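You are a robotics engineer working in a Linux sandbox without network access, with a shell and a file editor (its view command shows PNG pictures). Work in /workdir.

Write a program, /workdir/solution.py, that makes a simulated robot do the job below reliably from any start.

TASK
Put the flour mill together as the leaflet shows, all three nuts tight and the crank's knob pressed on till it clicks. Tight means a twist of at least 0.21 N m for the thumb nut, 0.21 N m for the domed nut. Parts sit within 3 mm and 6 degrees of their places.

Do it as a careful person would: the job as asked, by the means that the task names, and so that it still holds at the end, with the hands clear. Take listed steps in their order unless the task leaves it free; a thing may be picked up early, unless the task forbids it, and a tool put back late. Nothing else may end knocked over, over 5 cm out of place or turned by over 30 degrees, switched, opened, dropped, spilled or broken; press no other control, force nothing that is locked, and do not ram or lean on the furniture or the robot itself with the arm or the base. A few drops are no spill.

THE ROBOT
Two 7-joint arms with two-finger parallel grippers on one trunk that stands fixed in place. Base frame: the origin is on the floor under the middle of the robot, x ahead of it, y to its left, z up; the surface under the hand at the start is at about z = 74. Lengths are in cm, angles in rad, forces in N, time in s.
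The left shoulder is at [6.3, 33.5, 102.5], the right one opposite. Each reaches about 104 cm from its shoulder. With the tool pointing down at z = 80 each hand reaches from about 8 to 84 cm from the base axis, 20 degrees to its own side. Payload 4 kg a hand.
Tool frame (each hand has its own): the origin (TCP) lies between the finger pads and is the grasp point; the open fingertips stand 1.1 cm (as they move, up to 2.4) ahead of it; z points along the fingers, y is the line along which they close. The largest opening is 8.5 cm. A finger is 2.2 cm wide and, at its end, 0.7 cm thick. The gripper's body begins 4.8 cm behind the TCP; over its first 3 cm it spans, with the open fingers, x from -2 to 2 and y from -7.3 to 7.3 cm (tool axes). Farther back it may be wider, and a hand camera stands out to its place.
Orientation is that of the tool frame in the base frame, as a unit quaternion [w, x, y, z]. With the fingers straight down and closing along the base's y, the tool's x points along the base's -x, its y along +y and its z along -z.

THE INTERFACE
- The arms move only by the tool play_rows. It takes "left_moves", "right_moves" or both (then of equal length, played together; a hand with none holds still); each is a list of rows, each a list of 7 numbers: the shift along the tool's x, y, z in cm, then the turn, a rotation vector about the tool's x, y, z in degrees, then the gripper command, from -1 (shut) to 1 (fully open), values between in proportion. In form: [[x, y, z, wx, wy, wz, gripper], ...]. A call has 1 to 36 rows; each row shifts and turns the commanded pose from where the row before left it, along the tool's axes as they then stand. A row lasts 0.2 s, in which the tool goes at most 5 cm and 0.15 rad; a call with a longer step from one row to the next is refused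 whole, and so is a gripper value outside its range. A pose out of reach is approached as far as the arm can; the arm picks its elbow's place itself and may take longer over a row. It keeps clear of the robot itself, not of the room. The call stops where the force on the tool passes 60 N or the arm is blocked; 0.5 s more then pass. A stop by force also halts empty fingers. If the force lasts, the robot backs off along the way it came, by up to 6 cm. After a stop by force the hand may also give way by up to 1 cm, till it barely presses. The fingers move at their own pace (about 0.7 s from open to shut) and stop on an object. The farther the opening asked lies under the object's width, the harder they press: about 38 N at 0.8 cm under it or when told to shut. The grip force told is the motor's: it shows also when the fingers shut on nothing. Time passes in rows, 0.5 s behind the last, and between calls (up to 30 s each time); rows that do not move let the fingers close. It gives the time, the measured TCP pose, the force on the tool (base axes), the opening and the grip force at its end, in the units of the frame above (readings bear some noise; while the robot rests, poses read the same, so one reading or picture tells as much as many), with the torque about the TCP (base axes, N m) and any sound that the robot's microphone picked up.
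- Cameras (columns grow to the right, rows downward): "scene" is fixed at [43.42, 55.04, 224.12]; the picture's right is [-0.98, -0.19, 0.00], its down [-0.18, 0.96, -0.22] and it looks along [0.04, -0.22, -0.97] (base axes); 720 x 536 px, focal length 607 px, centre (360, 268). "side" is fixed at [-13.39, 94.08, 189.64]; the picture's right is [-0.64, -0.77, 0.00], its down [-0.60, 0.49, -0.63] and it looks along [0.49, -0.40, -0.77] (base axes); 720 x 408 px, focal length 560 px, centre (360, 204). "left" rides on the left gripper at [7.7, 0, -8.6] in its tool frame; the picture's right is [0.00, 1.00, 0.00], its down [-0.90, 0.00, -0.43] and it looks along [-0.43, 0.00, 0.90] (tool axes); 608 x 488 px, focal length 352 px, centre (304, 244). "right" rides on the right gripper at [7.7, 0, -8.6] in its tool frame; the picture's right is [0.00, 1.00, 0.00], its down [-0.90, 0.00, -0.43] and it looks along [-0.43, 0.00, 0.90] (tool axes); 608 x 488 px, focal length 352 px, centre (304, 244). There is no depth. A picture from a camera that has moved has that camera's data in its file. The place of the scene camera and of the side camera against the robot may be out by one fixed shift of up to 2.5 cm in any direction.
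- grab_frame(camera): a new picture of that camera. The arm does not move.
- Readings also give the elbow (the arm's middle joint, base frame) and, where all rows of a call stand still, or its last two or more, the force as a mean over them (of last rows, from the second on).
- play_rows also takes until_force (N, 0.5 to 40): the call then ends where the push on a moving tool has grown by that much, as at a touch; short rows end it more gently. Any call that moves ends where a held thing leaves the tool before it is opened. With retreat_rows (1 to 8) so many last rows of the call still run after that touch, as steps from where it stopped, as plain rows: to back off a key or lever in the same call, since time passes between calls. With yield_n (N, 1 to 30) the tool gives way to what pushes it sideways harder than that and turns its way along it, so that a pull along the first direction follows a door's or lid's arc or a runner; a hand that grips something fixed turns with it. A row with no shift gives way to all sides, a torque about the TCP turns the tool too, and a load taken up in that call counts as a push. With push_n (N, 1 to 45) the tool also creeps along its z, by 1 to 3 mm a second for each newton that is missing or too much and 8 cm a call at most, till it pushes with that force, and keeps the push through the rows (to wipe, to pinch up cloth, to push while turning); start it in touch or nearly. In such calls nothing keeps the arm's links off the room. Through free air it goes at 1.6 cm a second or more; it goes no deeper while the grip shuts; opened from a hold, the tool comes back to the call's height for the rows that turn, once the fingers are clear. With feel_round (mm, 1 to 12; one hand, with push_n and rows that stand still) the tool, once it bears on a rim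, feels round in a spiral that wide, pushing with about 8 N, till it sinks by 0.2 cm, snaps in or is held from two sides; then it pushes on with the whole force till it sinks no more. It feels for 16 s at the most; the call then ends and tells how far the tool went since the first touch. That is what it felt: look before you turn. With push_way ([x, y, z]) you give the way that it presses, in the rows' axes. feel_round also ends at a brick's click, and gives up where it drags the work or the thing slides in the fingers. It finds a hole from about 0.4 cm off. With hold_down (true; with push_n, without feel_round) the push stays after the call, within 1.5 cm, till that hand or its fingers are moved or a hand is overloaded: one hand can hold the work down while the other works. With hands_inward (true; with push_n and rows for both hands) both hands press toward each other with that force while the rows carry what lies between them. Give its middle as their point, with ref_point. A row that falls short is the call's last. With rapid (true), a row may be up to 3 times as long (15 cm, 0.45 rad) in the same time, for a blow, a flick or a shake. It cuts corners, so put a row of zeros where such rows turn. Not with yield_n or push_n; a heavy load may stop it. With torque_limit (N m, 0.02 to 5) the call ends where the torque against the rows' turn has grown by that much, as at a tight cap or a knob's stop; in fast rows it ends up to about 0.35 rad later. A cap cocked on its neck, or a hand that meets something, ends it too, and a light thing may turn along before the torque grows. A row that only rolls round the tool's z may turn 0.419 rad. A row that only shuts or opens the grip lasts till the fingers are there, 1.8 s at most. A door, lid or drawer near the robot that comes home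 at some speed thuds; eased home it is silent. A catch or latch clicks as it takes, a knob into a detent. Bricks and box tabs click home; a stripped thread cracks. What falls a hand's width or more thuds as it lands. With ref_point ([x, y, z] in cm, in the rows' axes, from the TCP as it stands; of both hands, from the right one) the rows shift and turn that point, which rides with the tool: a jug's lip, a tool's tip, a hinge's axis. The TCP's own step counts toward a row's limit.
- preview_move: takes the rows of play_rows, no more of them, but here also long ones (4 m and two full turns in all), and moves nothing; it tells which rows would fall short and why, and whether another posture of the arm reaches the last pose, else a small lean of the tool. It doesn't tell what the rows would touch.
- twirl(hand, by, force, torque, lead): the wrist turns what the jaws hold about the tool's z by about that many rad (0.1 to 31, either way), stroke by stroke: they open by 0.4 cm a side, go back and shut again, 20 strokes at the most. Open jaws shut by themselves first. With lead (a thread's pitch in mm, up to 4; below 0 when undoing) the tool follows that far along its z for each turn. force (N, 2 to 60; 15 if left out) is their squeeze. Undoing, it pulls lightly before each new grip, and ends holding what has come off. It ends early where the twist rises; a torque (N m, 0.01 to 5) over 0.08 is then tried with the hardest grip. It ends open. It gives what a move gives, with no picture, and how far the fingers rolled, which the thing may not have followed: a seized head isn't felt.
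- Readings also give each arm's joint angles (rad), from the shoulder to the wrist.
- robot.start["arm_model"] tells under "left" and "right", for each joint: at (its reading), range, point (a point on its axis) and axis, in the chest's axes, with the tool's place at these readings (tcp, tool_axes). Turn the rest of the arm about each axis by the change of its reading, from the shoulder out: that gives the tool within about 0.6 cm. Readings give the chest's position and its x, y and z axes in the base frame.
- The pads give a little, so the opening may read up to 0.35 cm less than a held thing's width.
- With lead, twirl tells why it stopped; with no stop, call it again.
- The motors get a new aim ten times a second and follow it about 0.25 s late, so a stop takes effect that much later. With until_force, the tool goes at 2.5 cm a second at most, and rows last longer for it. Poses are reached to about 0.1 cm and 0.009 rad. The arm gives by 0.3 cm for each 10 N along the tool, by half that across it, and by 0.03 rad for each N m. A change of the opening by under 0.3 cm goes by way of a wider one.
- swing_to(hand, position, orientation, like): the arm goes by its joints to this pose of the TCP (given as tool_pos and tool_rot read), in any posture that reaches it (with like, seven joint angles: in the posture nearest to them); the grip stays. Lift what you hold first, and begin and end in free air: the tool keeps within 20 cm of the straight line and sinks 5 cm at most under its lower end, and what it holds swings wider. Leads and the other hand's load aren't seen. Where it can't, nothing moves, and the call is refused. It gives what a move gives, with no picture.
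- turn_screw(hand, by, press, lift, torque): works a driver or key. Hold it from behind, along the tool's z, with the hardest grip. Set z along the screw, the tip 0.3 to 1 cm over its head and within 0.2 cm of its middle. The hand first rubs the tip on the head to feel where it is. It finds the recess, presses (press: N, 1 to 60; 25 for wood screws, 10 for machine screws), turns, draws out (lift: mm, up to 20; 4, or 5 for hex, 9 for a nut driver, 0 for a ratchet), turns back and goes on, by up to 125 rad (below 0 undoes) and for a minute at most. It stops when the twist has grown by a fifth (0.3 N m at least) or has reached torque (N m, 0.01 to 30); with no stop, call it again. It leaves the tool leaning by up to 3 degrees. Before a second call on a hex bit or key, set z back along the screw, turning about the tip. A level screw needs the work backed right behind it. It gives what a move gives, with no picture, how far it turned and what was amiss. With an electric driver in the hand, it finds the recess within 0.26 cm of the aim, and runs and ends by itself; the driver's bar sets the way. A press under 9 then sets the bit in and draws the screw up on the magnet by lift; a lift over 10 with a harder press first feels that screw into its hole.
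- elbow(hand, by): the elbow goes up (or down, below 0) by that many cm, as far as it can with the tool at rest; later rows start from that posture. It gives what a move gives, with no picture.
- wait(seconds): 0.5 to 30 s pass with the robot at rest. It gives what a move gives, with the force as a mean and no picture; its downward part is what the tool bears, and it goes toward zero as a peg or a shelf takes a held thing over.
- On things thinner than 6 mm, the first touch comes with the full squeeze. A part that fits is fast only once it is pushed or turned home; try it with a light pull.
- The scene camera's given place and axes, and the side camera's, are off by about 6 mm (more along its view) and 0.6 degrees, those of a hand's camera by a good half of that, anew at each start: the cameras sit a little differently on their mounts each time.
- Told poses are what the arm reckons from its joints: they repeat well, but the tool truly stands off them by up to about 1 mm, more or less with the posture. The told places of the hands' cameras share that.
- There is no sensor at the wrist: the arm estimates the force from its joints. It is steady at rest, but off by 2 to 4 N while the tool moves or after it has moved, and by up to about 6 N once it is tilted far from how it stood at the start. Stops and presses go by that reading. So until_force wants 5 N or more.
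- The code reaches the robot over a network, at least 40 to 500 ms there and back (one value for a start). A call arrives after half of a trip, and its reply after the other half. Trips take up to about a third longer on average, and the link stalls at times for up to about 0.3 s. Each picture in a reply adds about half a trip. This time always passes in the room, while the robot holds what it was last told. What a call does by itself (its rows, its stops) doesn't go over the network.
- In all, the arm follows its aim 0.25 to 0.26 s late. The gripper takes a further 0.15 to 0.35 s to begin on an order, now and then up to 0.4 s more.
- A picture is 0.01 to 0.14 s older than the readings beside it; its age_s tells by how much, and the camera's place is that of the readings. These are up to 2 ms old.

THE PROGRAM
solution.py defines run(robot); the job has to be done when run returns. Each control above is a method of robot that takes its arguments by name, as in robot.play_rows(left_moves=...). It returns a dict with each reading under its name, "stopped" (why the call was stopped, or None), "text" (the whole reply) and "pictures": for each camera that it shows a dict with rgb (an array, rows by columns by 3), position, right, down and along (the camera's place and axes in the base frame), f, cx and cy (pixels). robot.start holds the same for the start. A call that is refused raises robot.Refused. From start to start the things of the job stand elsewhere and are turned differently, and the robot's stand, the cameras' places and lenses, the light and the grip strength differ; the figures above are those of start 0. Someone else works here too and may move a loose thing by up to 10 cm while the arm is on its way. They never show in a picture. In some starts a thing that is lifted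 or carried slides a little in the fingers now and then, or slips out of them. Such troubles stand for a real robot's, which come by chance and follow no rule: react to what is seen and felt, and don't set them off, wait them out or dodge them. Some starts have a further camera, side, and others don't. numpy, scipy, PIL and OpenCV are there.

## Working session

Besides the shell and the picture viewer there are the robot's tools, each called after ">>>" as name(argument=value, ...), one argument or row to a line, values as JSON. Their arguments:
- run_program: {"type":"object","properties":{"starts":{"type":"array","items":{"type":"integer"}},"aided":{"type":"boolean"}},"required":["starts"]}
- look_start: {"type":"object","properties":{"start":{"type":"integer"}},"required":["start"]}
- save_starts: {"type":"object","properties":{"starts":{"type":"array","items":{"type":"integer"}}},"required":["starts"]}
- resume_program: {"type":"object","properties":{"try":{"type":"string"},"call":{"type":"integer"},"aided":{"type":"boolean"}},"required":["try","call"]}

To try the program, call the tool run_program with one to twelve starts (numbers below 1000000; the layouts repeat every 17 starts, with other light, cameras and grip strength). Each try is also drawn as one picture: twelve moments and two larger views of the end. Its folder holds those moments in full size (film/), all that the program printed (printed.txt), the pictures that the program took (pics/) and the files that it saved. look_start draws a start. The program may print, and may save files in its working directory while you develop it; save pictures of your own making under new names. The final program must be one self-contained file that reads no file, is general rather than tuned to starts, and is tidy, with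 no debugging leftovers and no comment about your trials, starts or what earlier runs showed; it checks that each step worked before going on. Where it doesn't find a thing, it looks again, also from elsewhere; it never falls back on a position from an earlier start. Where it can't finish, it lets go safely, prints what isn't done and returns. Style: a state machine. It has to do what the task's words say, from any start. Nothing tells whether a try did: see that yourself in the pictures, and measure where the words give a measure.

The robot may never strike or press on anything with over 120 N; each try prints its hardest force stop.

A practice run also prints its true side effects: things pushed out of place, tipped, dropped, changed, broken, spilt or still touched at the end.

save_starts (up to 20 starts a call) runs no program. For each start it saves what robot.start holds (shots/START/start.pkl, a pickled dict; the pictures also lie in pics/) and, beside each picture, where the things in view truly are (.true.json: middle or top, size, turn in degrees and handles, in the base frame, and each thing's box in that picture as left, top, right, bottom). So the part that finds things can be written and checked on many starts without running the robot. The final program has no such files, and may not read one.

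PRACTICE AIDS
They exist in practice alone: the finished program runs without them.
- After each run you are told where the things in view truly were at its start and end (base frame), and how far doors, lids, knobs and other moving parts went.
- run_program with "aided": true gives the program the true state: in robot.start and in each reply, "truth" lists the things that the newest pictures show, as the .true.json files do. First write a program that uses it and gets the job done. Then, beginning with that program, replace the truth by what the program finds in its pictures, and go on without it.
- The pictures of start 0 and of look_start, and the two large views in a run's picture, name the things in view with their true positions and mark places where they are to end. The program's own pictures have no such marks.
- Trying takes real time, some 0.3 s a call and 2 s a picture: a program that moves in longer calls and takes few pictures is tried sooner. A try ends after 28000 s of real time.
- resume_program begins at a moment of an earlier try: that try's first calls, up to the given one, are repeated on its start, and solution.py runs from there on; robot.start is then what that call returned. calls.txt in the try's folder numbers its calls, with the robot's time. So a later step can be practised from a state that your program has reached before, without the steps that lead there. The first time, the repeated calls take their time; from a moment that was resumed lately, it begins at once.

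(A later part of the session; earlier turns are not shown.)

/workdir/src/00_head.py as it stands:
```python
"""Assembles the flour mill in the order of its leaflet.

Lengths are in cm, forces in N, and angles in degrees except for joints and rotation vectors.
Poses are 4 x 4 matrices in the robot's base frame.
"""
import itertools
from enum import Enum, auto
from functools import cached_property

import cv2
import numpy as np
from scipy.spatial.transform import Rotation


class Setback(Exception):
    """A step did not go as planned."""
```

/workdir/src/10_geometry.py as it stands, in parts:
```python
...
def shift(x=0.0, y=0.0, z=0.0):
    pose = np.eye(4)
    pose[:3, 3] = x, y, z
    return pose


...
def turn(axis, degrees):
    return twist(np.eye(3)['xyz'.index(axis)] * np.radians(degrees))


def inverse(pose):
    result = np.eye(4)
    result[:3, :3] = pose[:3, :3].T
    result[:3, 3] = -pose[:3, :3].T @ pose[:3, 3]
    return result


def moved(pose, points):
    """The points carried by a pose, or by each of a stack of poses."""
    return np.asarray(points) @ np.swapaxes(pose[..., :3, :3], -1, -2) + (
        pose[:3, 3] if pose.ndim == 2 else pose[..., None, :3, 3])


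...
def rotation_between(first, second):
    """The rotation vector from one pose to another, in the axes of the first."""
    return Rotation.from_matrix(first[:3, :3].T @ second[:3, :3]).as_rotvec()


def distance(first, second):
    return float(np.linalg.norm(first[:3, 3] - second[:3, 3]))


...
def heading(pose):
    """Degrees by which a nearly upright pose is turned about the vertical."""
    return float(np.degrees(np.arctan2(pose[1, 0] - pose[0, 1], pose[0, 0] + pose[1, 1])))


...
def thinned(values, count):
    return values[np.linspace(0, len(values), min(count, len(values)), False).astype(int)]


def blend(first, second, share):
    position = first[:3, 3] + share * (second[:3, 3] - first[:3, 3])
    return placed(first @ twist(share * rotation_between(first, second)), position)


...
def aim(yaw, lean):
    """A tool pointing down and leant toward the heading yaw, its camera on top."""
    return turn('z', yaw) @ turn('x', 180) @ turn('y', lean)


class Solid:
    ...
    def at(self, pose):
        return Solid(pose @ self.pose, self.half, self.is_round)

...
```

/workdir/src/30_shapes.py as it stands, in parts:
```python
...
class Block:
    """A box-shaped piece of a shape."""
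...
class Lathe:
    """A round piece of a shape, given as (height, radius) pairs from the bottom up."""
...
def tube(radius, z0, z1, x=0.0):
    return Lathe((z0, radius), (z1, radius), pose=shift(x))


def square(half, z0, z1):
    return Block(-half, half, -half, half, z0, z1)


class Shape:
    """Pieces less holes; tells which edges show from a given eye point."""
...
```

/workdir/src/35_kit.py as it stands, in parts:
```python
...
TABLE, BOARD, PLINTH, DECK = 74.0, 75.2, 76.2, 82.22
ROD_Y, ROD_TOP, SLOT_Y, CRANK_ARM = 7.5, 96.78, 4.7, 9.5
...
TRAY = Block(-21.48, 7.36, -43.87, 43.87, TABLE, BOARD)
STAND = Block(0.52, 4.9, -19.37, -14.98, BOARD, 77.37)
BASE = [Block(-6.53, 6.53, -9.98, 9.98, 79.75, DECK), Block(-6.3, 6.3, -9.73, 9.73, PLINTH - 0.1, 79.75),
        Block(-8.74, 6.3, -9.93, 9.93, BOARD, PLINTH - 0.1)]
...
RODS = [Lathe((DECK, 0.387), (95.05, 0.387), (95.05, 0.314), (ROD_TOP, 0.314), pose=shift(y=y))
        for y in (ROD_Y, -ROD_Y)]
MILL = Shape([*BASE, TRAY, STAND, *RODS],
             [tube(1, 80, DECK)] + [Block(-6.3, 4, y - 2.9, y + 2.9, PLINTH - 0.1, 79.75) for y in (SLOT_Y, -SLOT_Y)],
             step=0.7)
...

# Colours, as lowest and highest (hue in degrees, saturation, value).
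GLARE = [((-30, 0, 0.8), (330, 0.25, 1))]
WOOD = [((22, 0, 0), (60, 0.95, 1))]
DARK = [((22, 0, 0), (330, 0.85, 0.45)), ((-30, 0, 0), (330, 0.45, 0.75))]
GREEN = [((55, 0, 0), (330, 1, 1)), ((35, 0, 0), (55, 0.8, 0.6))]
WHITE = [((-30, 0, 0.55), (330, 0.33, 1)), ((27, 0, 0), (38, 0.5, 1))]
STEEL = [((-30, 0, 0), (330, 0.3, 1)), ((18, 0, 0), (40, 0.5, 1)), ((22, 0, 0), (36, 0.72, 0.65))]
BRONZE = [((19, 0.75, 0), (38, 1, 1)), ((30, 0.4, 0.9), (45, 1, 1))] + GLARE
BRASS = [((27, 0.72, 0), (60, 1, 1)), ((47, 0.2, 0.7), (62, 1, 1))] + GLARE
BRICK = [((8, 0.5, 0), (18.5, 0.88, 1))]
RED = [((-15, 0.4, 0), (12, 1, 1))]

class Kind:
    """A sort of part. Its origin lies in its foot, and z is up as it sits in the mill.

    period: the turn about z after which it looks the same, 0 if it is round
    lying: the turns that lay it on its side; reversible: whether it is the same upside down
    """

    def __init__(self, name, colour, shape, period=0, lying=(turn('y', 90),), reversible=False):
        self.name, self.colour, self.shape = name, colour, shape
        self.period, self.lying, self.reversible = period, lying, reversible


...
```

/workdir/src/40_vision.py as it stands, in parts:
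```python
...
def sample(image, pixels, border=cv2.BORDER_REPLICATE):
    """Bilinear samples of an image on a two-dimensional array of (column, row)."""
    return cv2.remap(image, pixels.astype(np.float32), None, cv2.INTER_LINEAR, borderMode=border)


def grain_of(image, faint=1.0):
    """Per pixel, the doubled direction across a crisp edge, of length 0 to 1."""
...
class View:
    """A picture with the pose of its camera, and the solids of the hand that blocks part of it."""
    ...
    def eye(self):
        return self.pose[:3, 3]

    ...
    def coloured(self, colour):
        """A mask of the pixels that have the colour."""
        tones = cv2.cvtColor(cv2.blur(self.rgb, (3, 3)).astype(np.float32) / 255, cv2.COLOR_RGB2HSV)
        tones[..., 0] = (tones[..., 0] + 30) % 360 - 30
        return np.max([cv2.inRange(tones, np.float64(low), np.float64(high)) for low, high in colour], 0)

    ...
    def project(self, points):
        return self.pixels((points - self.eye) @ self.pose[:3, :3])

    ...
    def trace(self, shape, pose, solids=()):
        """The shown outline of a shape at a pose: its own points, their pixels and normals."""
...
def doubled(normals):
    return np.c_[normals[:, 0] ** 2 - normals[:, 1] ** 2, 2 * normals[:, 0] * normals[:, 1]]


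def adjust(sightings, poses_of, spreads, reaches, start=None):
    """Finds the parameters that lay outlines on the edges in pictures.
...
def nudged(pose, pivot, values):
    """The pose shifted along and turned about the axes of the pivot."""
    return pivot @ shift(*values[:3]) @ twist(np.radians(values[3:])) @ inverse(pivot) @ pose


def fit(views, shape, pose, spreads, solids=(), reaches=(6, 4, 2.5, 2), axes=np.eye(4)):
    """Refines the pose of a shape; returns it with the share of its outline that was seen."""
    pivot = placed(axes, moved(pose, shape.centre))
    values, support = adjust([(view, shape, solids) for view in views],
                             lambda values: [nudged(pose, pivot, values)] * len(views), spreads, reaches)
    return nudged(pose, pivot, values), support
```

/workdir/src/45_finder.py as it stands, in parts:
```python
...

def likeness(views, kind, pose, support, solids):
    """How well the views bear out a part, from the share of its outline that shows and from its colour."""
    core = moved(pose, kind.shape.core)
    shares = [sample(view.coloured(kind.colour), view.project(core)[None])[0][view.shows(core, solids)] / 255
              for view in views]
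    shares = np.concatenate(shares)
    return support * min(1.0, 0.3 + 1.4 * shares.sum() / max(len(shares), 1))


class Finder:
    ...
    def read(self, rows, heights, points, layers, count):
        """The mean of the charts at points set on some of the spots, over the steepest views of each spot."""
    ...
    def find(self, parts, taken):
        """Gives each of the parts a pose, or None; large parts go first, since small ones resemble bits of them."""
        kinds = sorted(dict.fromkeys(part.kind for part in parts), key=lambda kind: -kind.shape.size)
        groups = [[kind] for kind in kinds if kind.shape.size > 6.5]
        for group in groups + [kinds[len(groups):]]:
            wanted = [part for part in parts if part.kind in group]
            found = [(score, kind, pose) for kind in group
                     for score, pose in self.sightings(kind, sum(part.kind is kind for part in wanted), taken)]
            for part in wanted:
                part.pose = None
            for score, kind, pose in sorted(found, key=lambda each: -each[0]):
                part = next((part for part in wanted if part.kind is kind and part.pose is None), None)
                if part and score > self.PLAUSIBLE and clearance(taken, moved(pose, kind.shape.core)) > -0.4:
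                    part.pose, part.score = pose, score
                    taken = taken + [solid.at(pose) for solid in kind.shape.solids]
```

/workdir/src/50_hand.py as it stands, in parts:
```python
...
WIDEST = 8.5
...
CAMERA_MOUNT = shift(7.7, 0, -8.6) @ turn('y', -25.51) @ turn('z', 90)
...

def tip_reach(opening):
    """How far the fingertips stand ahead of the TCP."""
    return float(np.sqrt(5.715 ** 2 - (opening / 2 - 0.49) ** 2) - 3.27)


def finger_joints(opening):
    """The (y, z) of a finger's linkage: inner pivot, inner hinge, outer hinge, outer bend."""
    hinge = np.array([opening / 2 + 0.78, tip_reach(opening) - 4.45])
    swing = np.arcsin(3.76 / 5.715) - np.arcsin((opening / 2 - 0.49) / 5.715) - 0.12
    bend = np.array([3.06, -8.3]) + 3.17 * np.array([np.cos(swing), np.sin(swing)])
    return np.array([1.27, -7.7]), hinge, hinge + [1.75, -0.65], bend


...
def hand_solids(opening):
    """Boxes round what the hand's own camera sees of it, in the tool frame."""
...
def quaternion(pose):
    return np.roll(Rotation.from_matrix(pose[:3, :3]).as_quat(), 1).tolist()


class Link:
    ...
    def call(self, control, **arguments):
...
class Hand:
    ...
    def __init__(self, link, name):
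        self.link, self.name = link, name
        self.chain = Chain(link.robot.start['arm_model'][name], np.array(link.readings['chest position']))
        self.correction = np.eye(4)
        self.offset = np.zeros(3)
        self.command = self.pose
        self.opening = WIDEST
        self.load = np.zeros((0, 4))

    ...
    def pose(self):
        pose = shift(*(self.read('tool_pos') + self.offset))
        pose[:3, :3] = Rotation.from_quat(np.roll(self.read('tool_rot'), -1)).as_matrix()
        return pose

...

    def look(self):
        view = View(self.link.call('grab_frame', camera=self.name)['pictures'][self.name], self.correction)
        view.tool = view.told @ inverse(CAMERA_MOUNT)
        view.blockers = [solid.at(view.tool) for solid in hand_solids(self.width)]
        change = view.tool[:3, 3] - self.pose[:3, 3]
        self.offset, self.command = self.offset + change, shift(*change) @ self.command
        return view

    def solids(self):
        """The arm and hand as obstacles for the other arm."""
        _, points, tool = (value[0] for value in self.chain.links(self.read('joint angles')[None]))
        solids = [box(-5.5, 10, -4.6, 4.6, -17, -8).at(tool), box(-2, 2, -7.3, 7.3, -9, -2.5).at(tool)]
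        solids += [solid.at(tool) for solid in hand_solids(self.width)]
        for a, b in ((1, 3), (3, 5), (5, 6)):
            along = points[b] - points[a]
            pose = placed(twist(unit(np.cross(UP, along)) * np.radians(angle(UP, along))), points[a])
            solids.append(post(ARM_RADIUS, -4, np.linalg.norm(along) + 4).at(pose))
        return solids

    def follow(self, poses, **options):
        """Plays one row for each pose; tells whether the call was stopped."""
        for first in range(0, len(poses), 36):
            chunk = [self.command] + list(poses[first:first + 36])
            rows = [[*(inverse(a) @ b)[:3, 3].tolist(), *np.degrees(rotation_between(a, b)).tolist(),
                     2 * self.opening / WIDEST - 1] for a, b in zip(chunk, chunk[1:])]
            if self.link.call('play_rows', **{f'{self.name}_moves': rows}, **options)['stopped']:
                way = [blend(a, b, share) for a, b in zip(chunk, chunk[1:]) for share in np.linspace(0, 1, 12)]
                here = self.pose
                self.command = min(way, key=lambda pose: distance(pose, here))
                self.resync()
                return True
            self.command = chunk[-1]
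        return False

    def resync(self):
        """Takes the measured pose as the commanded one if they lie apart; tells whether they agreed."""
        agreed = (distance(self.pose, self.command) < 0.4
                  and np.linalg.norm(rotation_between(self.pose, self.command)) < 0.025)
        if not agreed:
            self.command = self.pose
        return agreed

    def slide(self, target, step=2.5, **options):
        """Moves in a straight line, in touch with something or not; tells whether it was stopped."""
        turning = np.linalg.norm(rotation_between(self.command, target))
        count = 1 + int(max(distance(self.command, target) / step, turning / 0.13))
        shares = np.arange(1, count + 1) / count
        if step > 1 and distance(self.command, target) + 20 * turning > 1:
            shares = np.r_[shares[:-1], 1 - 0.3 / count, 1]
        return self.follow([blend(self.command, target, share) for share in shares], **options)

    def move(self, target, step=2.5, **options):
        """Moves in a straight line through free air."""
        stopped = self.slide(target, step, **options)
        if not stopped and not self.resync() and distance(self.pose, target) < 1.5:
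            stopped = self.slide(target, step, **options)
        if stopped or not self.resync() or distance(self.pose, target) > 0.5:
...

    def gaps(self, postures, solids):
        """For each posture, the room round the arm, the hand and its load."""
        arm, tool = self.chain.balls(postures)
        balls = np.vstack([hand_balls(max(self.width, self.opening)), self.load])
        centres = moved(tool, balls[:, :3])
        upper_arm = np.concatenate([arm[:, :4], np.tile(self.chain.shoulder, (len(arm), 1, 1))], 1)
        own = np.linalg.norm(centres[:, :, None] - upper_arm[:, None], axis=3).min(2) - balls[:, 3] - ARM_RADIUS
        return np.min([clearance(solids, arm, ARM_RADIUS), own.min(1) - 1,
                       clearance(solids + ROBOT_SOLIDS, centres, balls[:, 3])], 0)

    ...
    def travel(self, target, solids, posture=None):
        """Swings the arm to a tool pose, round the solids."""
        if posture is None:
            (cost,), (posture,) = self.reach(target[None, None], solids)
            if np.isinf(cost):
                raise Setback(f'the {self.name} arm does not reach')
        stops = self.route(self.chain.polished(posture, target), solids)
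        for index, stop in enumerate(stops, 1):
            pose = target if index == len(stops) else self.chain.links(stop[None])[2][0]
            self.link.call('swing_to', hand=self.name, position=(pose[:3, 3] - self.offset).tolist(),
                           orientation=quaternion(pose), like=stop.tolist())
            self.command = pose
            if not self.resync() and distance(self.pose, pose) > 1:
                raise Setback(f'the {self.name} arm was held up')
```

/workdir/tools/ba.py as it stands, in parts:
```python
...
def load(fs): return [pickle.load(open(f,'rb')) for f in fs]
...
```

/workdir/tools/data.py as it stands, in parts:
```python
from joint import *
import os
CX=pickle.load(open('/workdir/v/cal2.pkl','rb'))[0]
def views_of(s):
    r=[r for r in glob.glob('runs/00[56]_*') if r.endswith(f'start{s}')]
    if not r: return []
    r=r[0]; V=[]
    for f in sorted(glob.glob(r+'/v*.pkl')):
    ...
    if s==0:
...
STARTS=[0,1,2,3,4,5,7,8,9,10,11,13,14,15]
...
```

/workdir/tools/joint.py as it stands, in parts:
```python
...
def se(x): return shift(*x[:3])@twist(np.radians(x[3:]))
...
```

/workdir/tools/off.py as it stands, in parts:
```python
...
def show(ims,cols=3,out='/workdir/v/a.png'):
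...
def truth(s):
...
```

View /workdir/v/a.png

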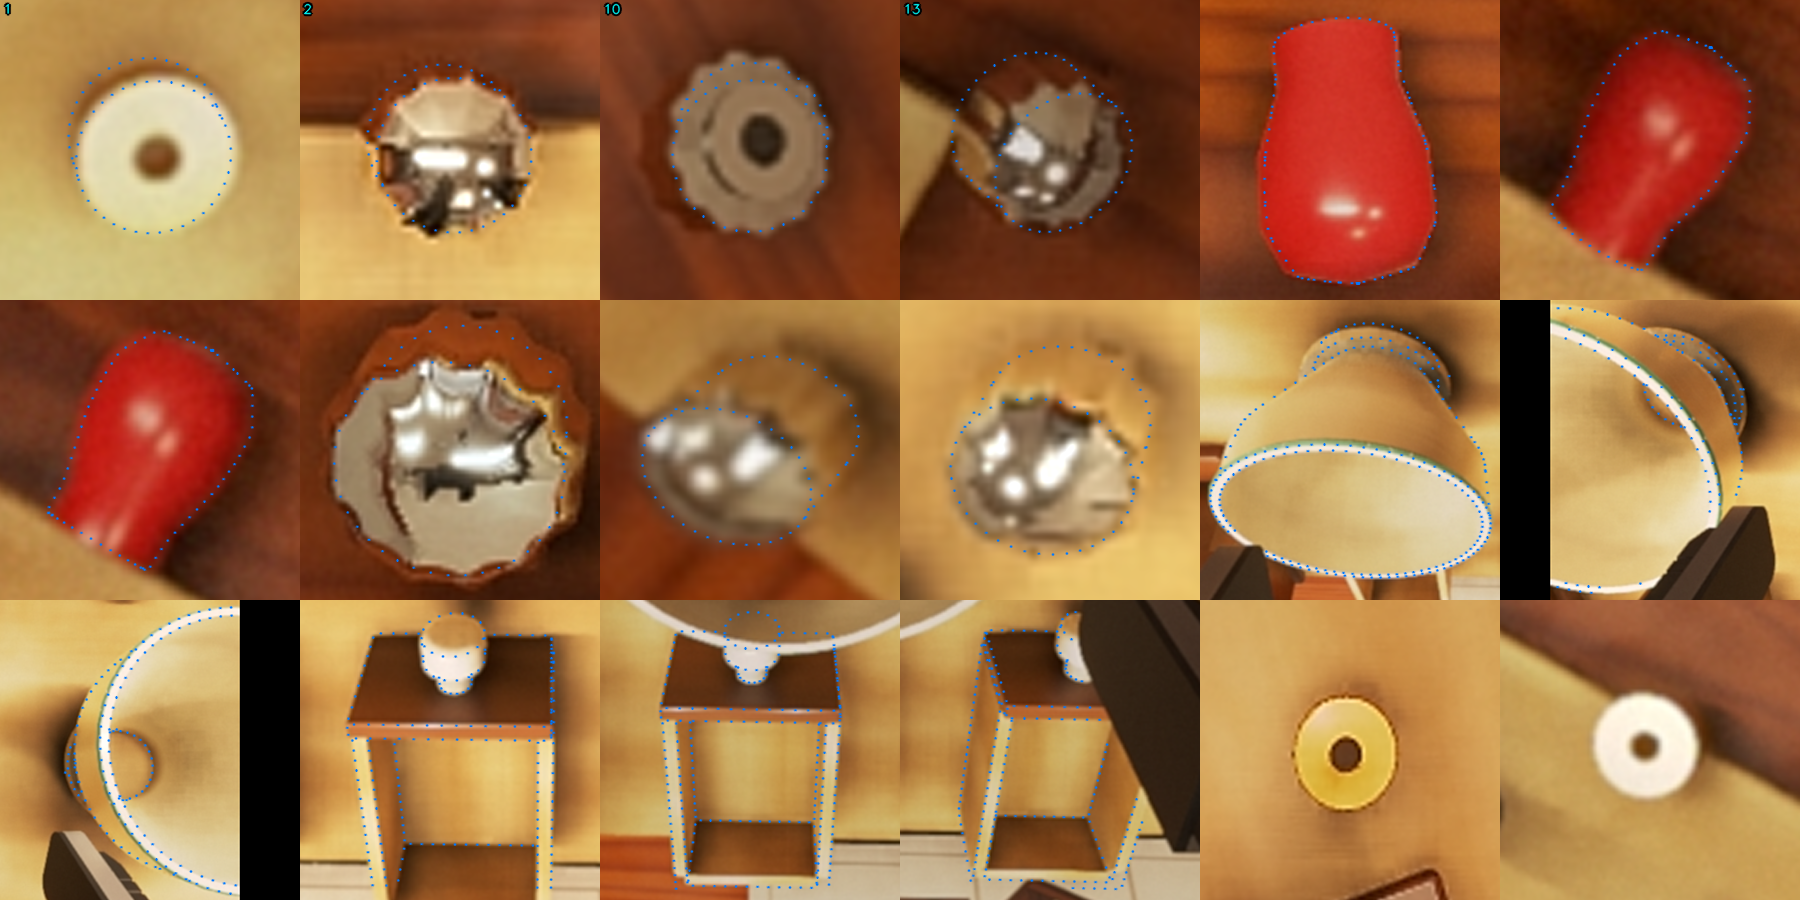

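```bash
cd /workdir
python3 - <<'E'
s=open('src/35_kit.py').read()
a=s.index('class Kind:')
s=s[:a]+'''class Grip:
    """A place where the pads can take a part: from the heights `low` up, or from `high` down if it is inverted.

    The tool's heading is one of `yaws` at the spot `at`, and the whole may be spun about the part's axis.
    """

    ALL_ROUND = range(0, 360, 15)

    def __init__(self, width, low, high=None, at=(0, 0), yaws=(0,), spins=ALL_ROUND,
                 leans=(-35, -15, 0, 15, 35, 55, 70), depths=(1.15, 0.45), cost=0.0, frame=np.eye(4)):
        self.width, self.grasps = width, []
        ends = [shift(z=low)] + ([] if high is None else [shift(z=high) @ turn('x', 180)])
        for (side, end), yaw, lean, depth in itertools.product(enumerate(ends), yaws, leans, depths):
            if lean == 0 and depth != depths[0]:
                continue
            rise = depth * np.cos(np.radians(lean)) + 1.1 * abs(np.sin(np.radians(lean)))
            tool = frame @ shift(*at) @ end @ shift(z=rise) @ aim(yaw, lean) @ shift(z=depth - tip_reach(width))
            price = cost + abs(lean) / 100 + 1.5 * (depth != depths[0])
            self.grasps += [Grasp(turn('z', spin) @ tool, width, price, (self, side, yaw, lean, depth), spin)
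                            for spin in spins]


def flats(width, low, high=None, x=0.0, spins=(0,), **options):
    """A grip across two faces that run along x."""
    return Grip(width, low, high, (x, 0), (0, 180), spins, **{'depths': (1.15,), **options})


def ends(length):
    """A grip from end to end, to pull a lying part out of a tight spot."""
    return Grip(length, -0.7, yaws=(90, 270), leans=(0,), cost=3, frame=shift(z=length / 2) @ turn('y', -90))


class Kind:
    """A sort of part. Its origin lies in its foot, and z is up as it sits in the mill.

    period: the turn about z after which it looks the same, 0 if it is round
    lying: the turns that lay it on its side; reversible: whether it is the same upside down
    """

    def __init__(self, name, colour, shape, grips, period=0, lying=(turn('y', 90),), reversible=False):
        self.name, self.colour, self.shape = name, colour, shape
        self.grasps = [grasp for grip in grips for grasp in grip.grasps]
        self.period, self.lying, self.reversible = period, lying, reversible


ON_EITHER_SIDE = turn('x', 90), turn('x', -90)
DRAWER = Kind(
    'drawer', WOOD,
    Shape([Block(-3.46, 5.75, -2.78, 2.78, 0, 3.1), Block(-3.96, -3.46, -2.8, 2.8, 0, 3.5),
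           Lathe((0, 0.47), (0.95, 0.47), (0.95, 0.88), (1.8, 0.88), pose=shift(-3.96, 0, 1.92) @ turn('y', -90))],
          [Block(-3.46, 5.38, -2.4, 2.4, 0.44, 3.1)], 0.4),
    [flats(1.8, 0.4, x=-6.3, leans=(35, 55), depths=(0.5,)), flats(5.6, 0.8, 2.7, cost=1)], 360, ON_EITHER_SIDE)
BEARING = Kind(
    'bearing', BRONZE, Shape([Lathe((0, 0.96), (1.4, 0.96), (1.4, 1.51), (2.33, 1.51))], [tube(0.73, 0, 2.33)]),
    [Grip(3.0, 1.58, 2.2), Grip(3.0, 0.6, cost=1)], lying=(turn('y', 68),))
SPINDLE = Kind(
    'spindle', STEEL,
    Shape([Lathe((0, 0.57), (2.15, 0.57), (2.15, 1.11), (2.55, 1.11)), square(0.575, 2.55, 7.02),
           tube(0.58, 7.02, 16.64), square(0.41, 16.64, 17.68), tube(0.315, 17.68, 19.15)], step=0.25),
    [Grip(1.15, 13.2, depths=(1.5,)), Grip(1.15, 8, leans=(-35, 55), depths=(-0.45, -1.0), cost=2)],
    90, (turn('y', 92),))
LOWER_STONE = Kind(
    'lower millstone', BRICK, Shape([tube(2.4, 0, 1.78)], [square(0.62, 0, 1.78)]), [Grip(4.7, 0.2, 1.6)], 90)
WORM = Kind(
    'feed worm', STEEL, Shape([tube(1.18, 0, 2.98)], [square(0.61, 0, 2.98)]), [Grip(2.4, 0.4, 2.6), ends(3)],
    90, reversible=True)
UPPER_STONE = Kind(
    'upper millstone', DARK, Shape([tube(2.39, 0, 1.54)], [tube(1.48, 0, 1.54)]), [Grip(4.8, 0.2, 1.4)],
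    reversible=True)
CASE = Kind(
    'stone case', GREEN, Shape([tube(2.93, 0, 5.45)], [tube(2.49, 0, 5.45)], 0.3), [Grip(5.8, 2.3, 3.2), ends(5.5)],
    reversible=True)
HOPPER = Kind(
    'hopper', WOOD,
    Shape([Lathe((0, 2.45), (0.5, 2.45), (0.5, 2.92), (0.9, 2.92), (0.9, 2.05), (5.6, 4.35), (7, 4.52))],
          [Lathe((0, 1.68), (0.9, 1.68), (5.7, 4.05), (7, 4.25))], 0.35),
    [Grip(0.3, 5.5, at=(0, 4.33), yaws=(0, 180), depths=(1.15,))], lying=(turn('y', 72),))
PILLAR = Kind(
    'pillar', DARK, Shape([tube(0.97, 0, 11.78)], [tube(0.46, 0, 11.78)], 0.3),
    [Grip(2.0, 8.2, depths=(1.5,)), Grip(2.0, 6, 5.8, leans=(-35, 55), depths=(0.15, -0.25), cost=2)], reversible=True)
BRIDGE = Kind(
    'bridge bar', GREEN + GLARE,
    Shape([Block(-ROD_Y, ROD_Y, -1.11, 1.11, 0, 0.95), tube(2, 0, 0.95)] + [tube(1.4, 0, 0.95, x) for x in (ROD_Y, -ROD_Y)],
          [tube(1, 0, 0.95)] + [tube(0.43, 0, 0.95, x) for x in (ROD_Y, -ROD_Y)], 0.3),
    [flats(4.0, -0.3, leans=(0,)), flats(2.2, 0.15, x=3.3, spins=(0, 180), cost=-0.5)], 180, (), True)
BUSH = Kind(
    'bush', WHITE, Shape([Lathe((0, 0.96), (0.9, 0.96), (0.9, 1.4), (3.05, 1.4))], [tube(0.6, 0, 3.05)]),
    [Grip(2.75, 1.15, 2.85), ends(3.1)])
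THUMB_NUT = Kind(
    'thumb nut', BRASS, Shape([Lathe((0, 0.65), (0.3, 0.65), (0.3, 1.33), (1.38, 1.33))], [tube(0.38, 0, 1.38)]),
    [Grip(2.75, 0.2, 1.2), ends(1.4)])
CRANK = Kind(
    'crank', DARK,
    Shape([Block(0, CRANK_ARM, -0.8, 0.8, 0, 1.17), tube(1.29, 0, 1.17), tube(1.09, 0, 1.17, CRANK_ARM),
           tube(0.32, 1.17, 3.56, CRANK_ARM)], [square(0.44, 0, 1.17)], 0.25),
    [flats(1.65, 0.15, x=4.0), flats(1.55, 0.15, x=6.5, cost=1), Grip(2.5, 0.15, 1.0, cost=2.5),
     Grip(0.64, 1.35, at=(CRANK_ARM, 0), yaws=(90, 270), spins=(0,), depths=(0.3, 0), leans=(-35, 55), cost=3)],
    360, ON_EITHER_SIDE)
DOMED_NUT = Kind(
    'domed nut', STEEL,
    Shape([Lathe((0, 0.85), (0.3, 0.85), (0.3, 1.3), (1.63, 1.28), (2.2, 0.01))], [tube(0.33, 0, 1.4)]),
    [Grip(2.75, 0.25, 1.95), ends(2.2)])
KNOB = Kind(
    'knob', RED, Shape([Lathe((0, 1.05), (0.9, 1.05), (2.2, 1.44), (3.2, 1.44), (4.0, 1.0), (4.25, 0.01))]),
    [Grip(2.9, 1.2, 4.0), ends(4.3)], lying=(turn('y', 90), turn('y', 79)))
'''
s=s.replace('''# Colours, as''','''def tip_reach(opening):
    """How far the fingertips stand ahead of the TCP."""
    return float(np.sqrt(5.715 ** 2 - (opening / 2 - 0.49) ** 2) - 3.27)


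# The tool's pose in the part's frame. Grasps of one family differ only by their spin about the part's axis.
Grasp = namedtuple('Grasp', 'tool width cost family spin')

# Colours, as''')
open('src/35_kit.py','w').write(s)
s=open('src/00_head.py').read().replace("import itertools\n","import copy\nimport itertools\nfrom collections import namedtuple\n"); open('src/00_head.py','w').write(s)
s=open('src/45_finder.py').read()
s=s.replace("for group in groups + [kinds[len(groups):]]:","groups += [[kind for kind in kinds[len(groups):] if (kind is DOMED_NUT) == last] for last in (False, True)]\n        for group in groups:")
s=s.replace('large parts go first, since small ones resemble bits of them.','the plainer a part is, the later it gets its turn.')
open('src/45_finder.py','w').write(s)

s=open('src/50_hand.py').read()
a=s.index('def tip_reach'); b=s.index('def finger_joints'); s=s[:a]+s[b:]
s=s.replace('''        self.command = self.pose
        self.opening = WIDEST
''','''        self.lens = View(link.robot.start['pictures'][name])
        self.opening = WIDEST
''')
a=s.index('    def look(self)'); b=s.index('    def solids(self)')
s=s[:a]+'''    def look(self):
        view = View(self.link.call('grab_frame', camera=self.name)['pictures'][self.name], self.correction)
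        view.tool = view.told @ inverse(CAMERA_MOUNT)
        view.blockers = [solid.at(view.tool) for solid in hand_solids(self.width)]
        self.offset = self.offset + view.tool[:3, 3] - self.pose[:3, 3]
        return view

    def prospect(self, tool):
        """Stands for the view from a tool pose, to tell what would show in it."""
        view = copy.copy(self.lens)
        view.pose = tool @ CAMERA_MOUNT @ self.correction
        view.blockers = [solid.at(tool) for solid in hand_solids(self.width)]
        return view

'''+s[b:]
a=s.index('    def follow(self'); b=s.index('    def gaps(self')
s=s[:a]+'''    def follow(self, poses, **options):
        """Plays one row for each pose; tells whether it was stopped."""
        for first in range(0, len(poses), 36):
            chunk = [self.pose, *poses[first:first + 36]]
            rows = [[*(inverse(a) @ b)[:3, 3].round(4).tolist(), *np.degrees(rotation_between(a, b)).round(4).tolist(),
                     2 * self.opening / WIDEST - 1] for a, b in zip(chunk, chunk[1:])]
            if self.link.call('play_rows', **{f'{self.name}_moves': rows}, **options)['stopped']:
                return True
        return False

    def slide(self, target, step=2.0, **options):
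        """Moves in a straight line, in touch with something or not; tells whether it was stopped."""
        start = self.pose
        turning = np.linalg.norm(rotation_between(start, target))
        count = 1 + int(max(distance(start, target) / step, turning / min(0.12, 0.2 * step)))
        shares = np.arange(1, count + 1) / count
        if step > 1:
            shares = np.r_[shares[:-1], 1 - 0.3 / count, 1]
        return self.follow([blend(start, target, share) for share in shares], **options)

    def move(self, target, within=0.3, step=2.0):
        """Moves in a straight line through free air."""
        for _ in range(3):
            if self.slide(target, step) or distance(self.pose, target) > 1.5:
                raise Setback(f'the {self.name} hand was held up')
            if distance(self.pose, target) < within:
                break

    def push(self, way, force, poses=None, **options):
        """Presses along a direction of the base frame while it plays the poses, or stands still."""
        return self.follow(poses or [self.pose] * 3, push_n=force, push_way=(way @ self.pose[:3, :3]).tolist(), **options)

    def grip(self, opening):
        self.opening = float(np.clip(opening, 0, WIDEST))
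        self.follow([self.pose])

'''+s[b:]
s=s.replace('''            self.link.call('swing_to', hand=self.name, position=(pose[:3, 3] - self.offset).tolist(),
                           orientation=quaternion(pose), like=stop.tolist())
            self.command = pose
            if not self.resync() and distance(self.pose, pose) > 1:
''','''            reply = self.link.call('swing_to', hand=self.name, position=(pose[:3, 3] - self.offset).tolist(),
                                   orientation=quaternion(pose), like=stop.tolist())
            if reply['stopped'] or distance(self.pose, pose) > 1:
''')
open('src/50_hand.py','w').write(s)

s=open('src/40_vision.py').read()
a=s.index('def fit(views')
s=s[:a]+'''def fit(views, shape, pose, spreads, solids=(), reaches=(6, 4, 2.5, 2), pivot=None):
    """Refines the pose of a shape; returns it with the share of its outline that was seen."""
    pivot = shift(*moved(pose, shape.centre)) if pivot is None else pivot
    values, support = adjust([(view, shape, solids) for view in views],
                             lambda values: [nudged(pose, pivot, values)] * len(views), spreads, reaches)
    return nudged(pose, pivot, values), support


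def sweep(view, shape, pose, limits, steps, solids=(), pivot=None):
    """The pose that suits the view best on a grid of nudges."""
    pivot = shift(*moved(pose, shape.centre)) if pivot is None else pivot
    points, _, normals = (thinned(each, 150) for each in view.trace(shape, pose, solids))
    if not len(points):
        return pose
    ranges = [np.arange(-(limit // step), limit // step + 1) * step for limit, step in zip(limits, np.repeat(steps, 3))]
    shifts = np.array(list(itertools.product(*ranges[:3])))
    grain, found = cv2.GaussianBlur(grain_of(view.image, 2.0), (0, 0), 1.5), []
    for turns in itertools.product(*ranges[3:]):
        places = moved(nudged(pose, pivot, [0, 0, 0, *turns]), points) + (shifts @ pivot[:3, :3].T)[:, None]
        match = (sample(grain, view.project(places), cv2.BORDER_CONSTANT) * doubled(normals)).sum(2)
        scores = np.maximum(match, 0).mean(1)
        found.append((scores.max(), *shifts[scores.argmax()], *turns))
    return nudged(pose, pivot, max(found)[1:])
'''
open('src/40_vision.py','w').write(s)
s=open('src/45_finder.py').read()
s=s.replace('''def likeness(''','''def rough_mill(views):
    """The pose of the mill to within a few cm, from the pale tray on the red table; None if that does not show."""
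    grid = np.dstack(np.meshgrid(np.arange(-10.0, 130), np.arange(-110.0, 110), [BOARD], indexing='ij'))
    evidence = 0
    for view in views:
        pale, red = (sample(view.coloured(colour), view.project(grid), cv2.BORDER_CONSTANT) for colour in (PINE, MAHOGANY))
        evidence = np.clip(evidence + pale.astype(np.float32) - red, -255, 255)
    near = np.dstack(np.meshgrid(np.arange(-55.0, 56), np.arange(-55.0, 56), [BOARD - 0.5], indexing='ij'))
    found = []
    for yaw in range(-44, 45, 2):
        local = moved(turn('z', -yaw), near)
        gap = TRAY.solids[0].gap(local)
        pattern = ((gap < 0) * 2.0 - (gap < 6)) * (BASE[2].solids[0].gap(local) > 1)
        scores = cv2.filter2D(evidence / 255, -1, pattern / np.abs(pattern).sum(), borderType=cv2.BORDER_CONSTANT)
        found.append((scores.max(), *grid.reshape(-1, 3)[scores.argmax(), :2], yaw))
    score, x, y, yaw = max(found)
    return shift(x, y) @ turn('z', yaw) if score > 0.2 else None


def likeness(''')
open('src/45_finder.py','w').write(s)
s=open('src/35_kit.py').read()
s=s.replace("WOOD = [","PINE = [((33, 0.25, 0.55), (58, 0.72, 1))]\nMAHOGANY = [((10, 0.7, 0.15), (27, 1, 1))]\nWOOD = [")
open('src/35_kit.py','w').write(s)
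E
cat > tools/rough.py <<'E'
from data import *
import time
for s in range(17):
    st=pickle.load(open(f'shots/{s}/start.pkl','rb')); S=[t for t in truth(s) if t['name']=='spindle'][0]['centre']
    m=rough_mill([View(st['pictures']['scene'])])
    print(s,None if m is None else ((m[:2,3]-[S[0]-2.7,S[1]+17.2]).round(1),round(heading(m))),end='; ')
print()
M2=Shape([*BASE,STAND,*RODS],MILL.holes,.7); E={0:[],1:[]}
for s in STARTS:
    V=[v for v in views_of(s) if '003' not in v.file[:9]]; r=os.path.dirname(V[0].file); true=V[0].mill
    for v in V: v.pose=v.told
    v=[v for v in V if 'lcal1' in v.file][0]; t0=time.time()
    m=sweep(v,MILL,shift(2.5,-3)@true@turn('z',2),(5,5,0,0,0,4),(.25,1),pivot=shift(2.5,-3)@true); e=(m-true)[:2,3].round(2),round(heading(m),1)
    hs=[0 if v.d['tag'][0]=='l' else 1 for v in V]
    def poses(x):
        mm=shift(x[12],x[13])@m@turn('z',x[14]); C=[inverse(se(x[6*h:6*h+6])) for h in(0,1)]
        return [v.pose@C[h]@inverse(v.told)@mm for v,h in zip(V,hs)]
    for k,M in enumerate((MILL,M2)):
        x,sup=adjust([(v,M,()) for v in V],poses,[.3,.3,.5,.4,.4,.4]*2+[1,1,1],(12,8,5,3,2,2))
        E[k].append(np.r_[x[:12]-np.r_[CX[r+'l'],CX[r+'r']],x[12:14]+(m-true)[:2,3],x[14]+heading(m),sup])
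    print(s,e,end='; ')
for k in E: print('\n',np.mean(E[k],0),'\n',np.abs(E[k]).max(0))
E
time python3 tools/rough.py
```

```text
0 (array([1.7, 0.5]), 2); 1 (array([-0.3, -2.5]), 0); 2 (array([-2.3, -2.5]), 0); 3 (array([1.7, 0.5]), 0); 4 (array([0.7, 1.5]), 0); 5 (array([-2.3,  0.5]), 0); 6 (array([0.7, 1.5]), 0); 7 (array([ 0.7, -0.5]), 0); 8 (array([ 48.7, -23.5]), 0); 9 (array([ 0.7, -1.5]), 0); 10 (array([-1.3,  1.5]), 0); 11 (array([-2.3,  0.5]), 2); 12 (array([1.7, 1.5]), 0); 13 (array([0.7, 0.5]), 0); 14 (array([ 1.7, -0.5]), 0); 15 (array([2.7, 0.5]), 0); 16 (array([ 0.7, -0.5]), 0); 
0 (array([0.  , 0.25]), 0.0); 1 (array([ 0.  , -0.25]), 0.0); 2 (array([ 0. , -0.5]), 0.0); 3 (array([-0.25,  0.5 ]), 0.0); 4 (array([0., 0.]), 0.0); 5 (array([0., 0.]), 0.0); 7 (array([0.25, 0.  ]), 1.0); 8 (array([0. , 0.5]), 0.0); 9 (array([0.  , 0.75]), -1.0); 10 (array([0.25, 0.  ]), 0.0); 11 (array([0., 0.]), 0.0); 13 (array([0.  , 0.25]), 0.0); 14 (array([-0.5,  0. ]), 0.0); 15 (array([-0.25, -0.25]), 0.0); 
 [ 0.012  0.001 -0.047 -0.004 -0.015  0.003  0.001  0.009 -0.039  0.026 -0.031  0.004 -0.008  0.001  0.002  0.704] 
 [0.066 0.043 0.078 0.133 0.125 0.062 0.108 0.091 0.097 0.154 0.256 0.07  0.045 0.029 0.069 0.751]

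 [-0.014 -0.006 -0.017 -0.002  0.028  0.005  0.003  0.001 -0.015  0.02  -0.02   0.01  -0.006 -0.002  0.016  0.7  ] 
 [0.083 0.137 0.072 0.296 0.114 0.058 0.134 0.128 0.11  0.129 0.252 0.085 0.051 0.045 0.083 0.743]
real	1m39.852s
user	1m39.789s
sys	0m0.288s
```

```bash
cd /workdir && python3 - <<'E'
s=open('src/45_finder.py').read()
a=s.index('def rough_mill'); b=s.index('def likeness')
s=s[:a]+'''def rough_mill(view):
    """The pose of the mill to within a few cm, from the pale tray on the red table; None if that does not show."""
    grid = np.dstack(np.meshgrid(np.arange(-10.0, 130), np.arange(-110.0, 110), [BOARD], indexing='ij'))
    pale, red = (sample(view.coloured(colour), view.project(grid), cv2.BORDER_CONSTANT) / 255
                 for colour in (PINE, MAHOGANY))
    near = np.dstack(np.meshgrid(np.arange(-55.0, 56), np.arange(-55.0, 56), [BOARD - 0.5], indexing='ij'))
    found = []
    for yaw in range(-44, 45, 2):
        gap = TRAY.solids[0].gap(moved(turn('z', -yaw), near))
        inside, around = (cv2.filter2D(tones, -1, area / area.sum(), borderType=cv2.BORDER_CONSTANT)
                          for tones, area in ((pale - red, gap < 0), (red - pale, (gap > 0) & (gap < 6))))
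        scores = np.maximum(inside, 0) * around
        found.append((scores.max(), *grid.reshape(-1, 3)[scores.argmax(), :2], yaw))
    score, x, y, yaw = max(found)
    print(round(score,2),end=' ')
    return shift(x, y) @ turn('z', yaw) if score > 0.02 else None


'''+s[b:]
open('src/45_finder.py','w').write(s)
E
python3 -c "
import sys; sys.path.insert(0,'tools')
exec(open('tools/rough.py').read().split('print()')[0])"; sed -i "/print(round(score,2),end=' ')/d" src/45_finder.py
```

```text
Traceback (most recent call last):
  File "<string>", line 3, in <module>
    exec(open('tools/rough.py').read().split('print()')[0])
    ~~~~^^^^^^^^^^^^^^^^^^^^^^^^^^^^^^^^^^^^^^^^^^^^^^^^^^^
  File "<string>", line 5, in <module>
  File "/workdir/src/45_finder.py", line 8, in rough_mill
    pale, red = (sample(view.coloured(colour), view.project(grid), cv2.BORDER_CONSTANT) / 255
    ^^^^^^^^^
  File "/workdir/src/45_finder.py", line 8, in <genexpr>
    pale, red = (sample(view.coloured(colour), view.project(grid), cv2.BORDER_CONSTANT) / 255
                        ^^^^^^^^^^^^^
AttributeError: 'list' object has no attribute 'coloured'
```

```bash
cd /workdir && sed -i "s/rough_mill(\[View(st\['pictures'\]\['scene'\])\])/rough_mill(View(st['pictures']['scene']))/" tools/rough.py && sed -i "s/^    score, x, y, yaw = max(found)/&; print(round(score,2),end=' ')/" src/45_finder.py && python3 -c "
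import sys; sys.path.insert(0,'tools')
exec(open('tools/rough.py').read().split('print()')[0])"; sed -i "s/; print(round(score,2),end=' ')//" src/45_finder.py
```

```text
0.3 0 (array([1.7, 0.5]), 2); 0.26 1 (array([-0.3, -2.5]), 0); 0.31 2 (array([-3.3, -2.5]), 0); 0.27 3 (array([1.7, 0.5]), 0); 0.26 4 (array([0.7, 1.5]), 0); 0.34 5 (array([-2.3,  0.5]), 0); 0.18 6 (array([0.7, 1.5]), 0); 0.26 7 (array([ 0.7, -0.5]), 0); 0.21 8 (array([-0.3,  2.5]), 0); 0.36 9 (array([ 0.7, -1.5]), 0); 0.23 10 (array([-1.3,  1.5]), 0); 0.25 11 (array([-2.3,  0.5]), 2); 0.25 12 (array([1.7, 1.5]), 0); 0.3 13 (array([0.7, 0.5]), 0); 0.42 14 (array([ 1.7, -0.5]), 0); 0.53 15 (array([2.7, 0.5]), 0); 0.3 16 (array([ 0.7, -1.5]), 0); 
```

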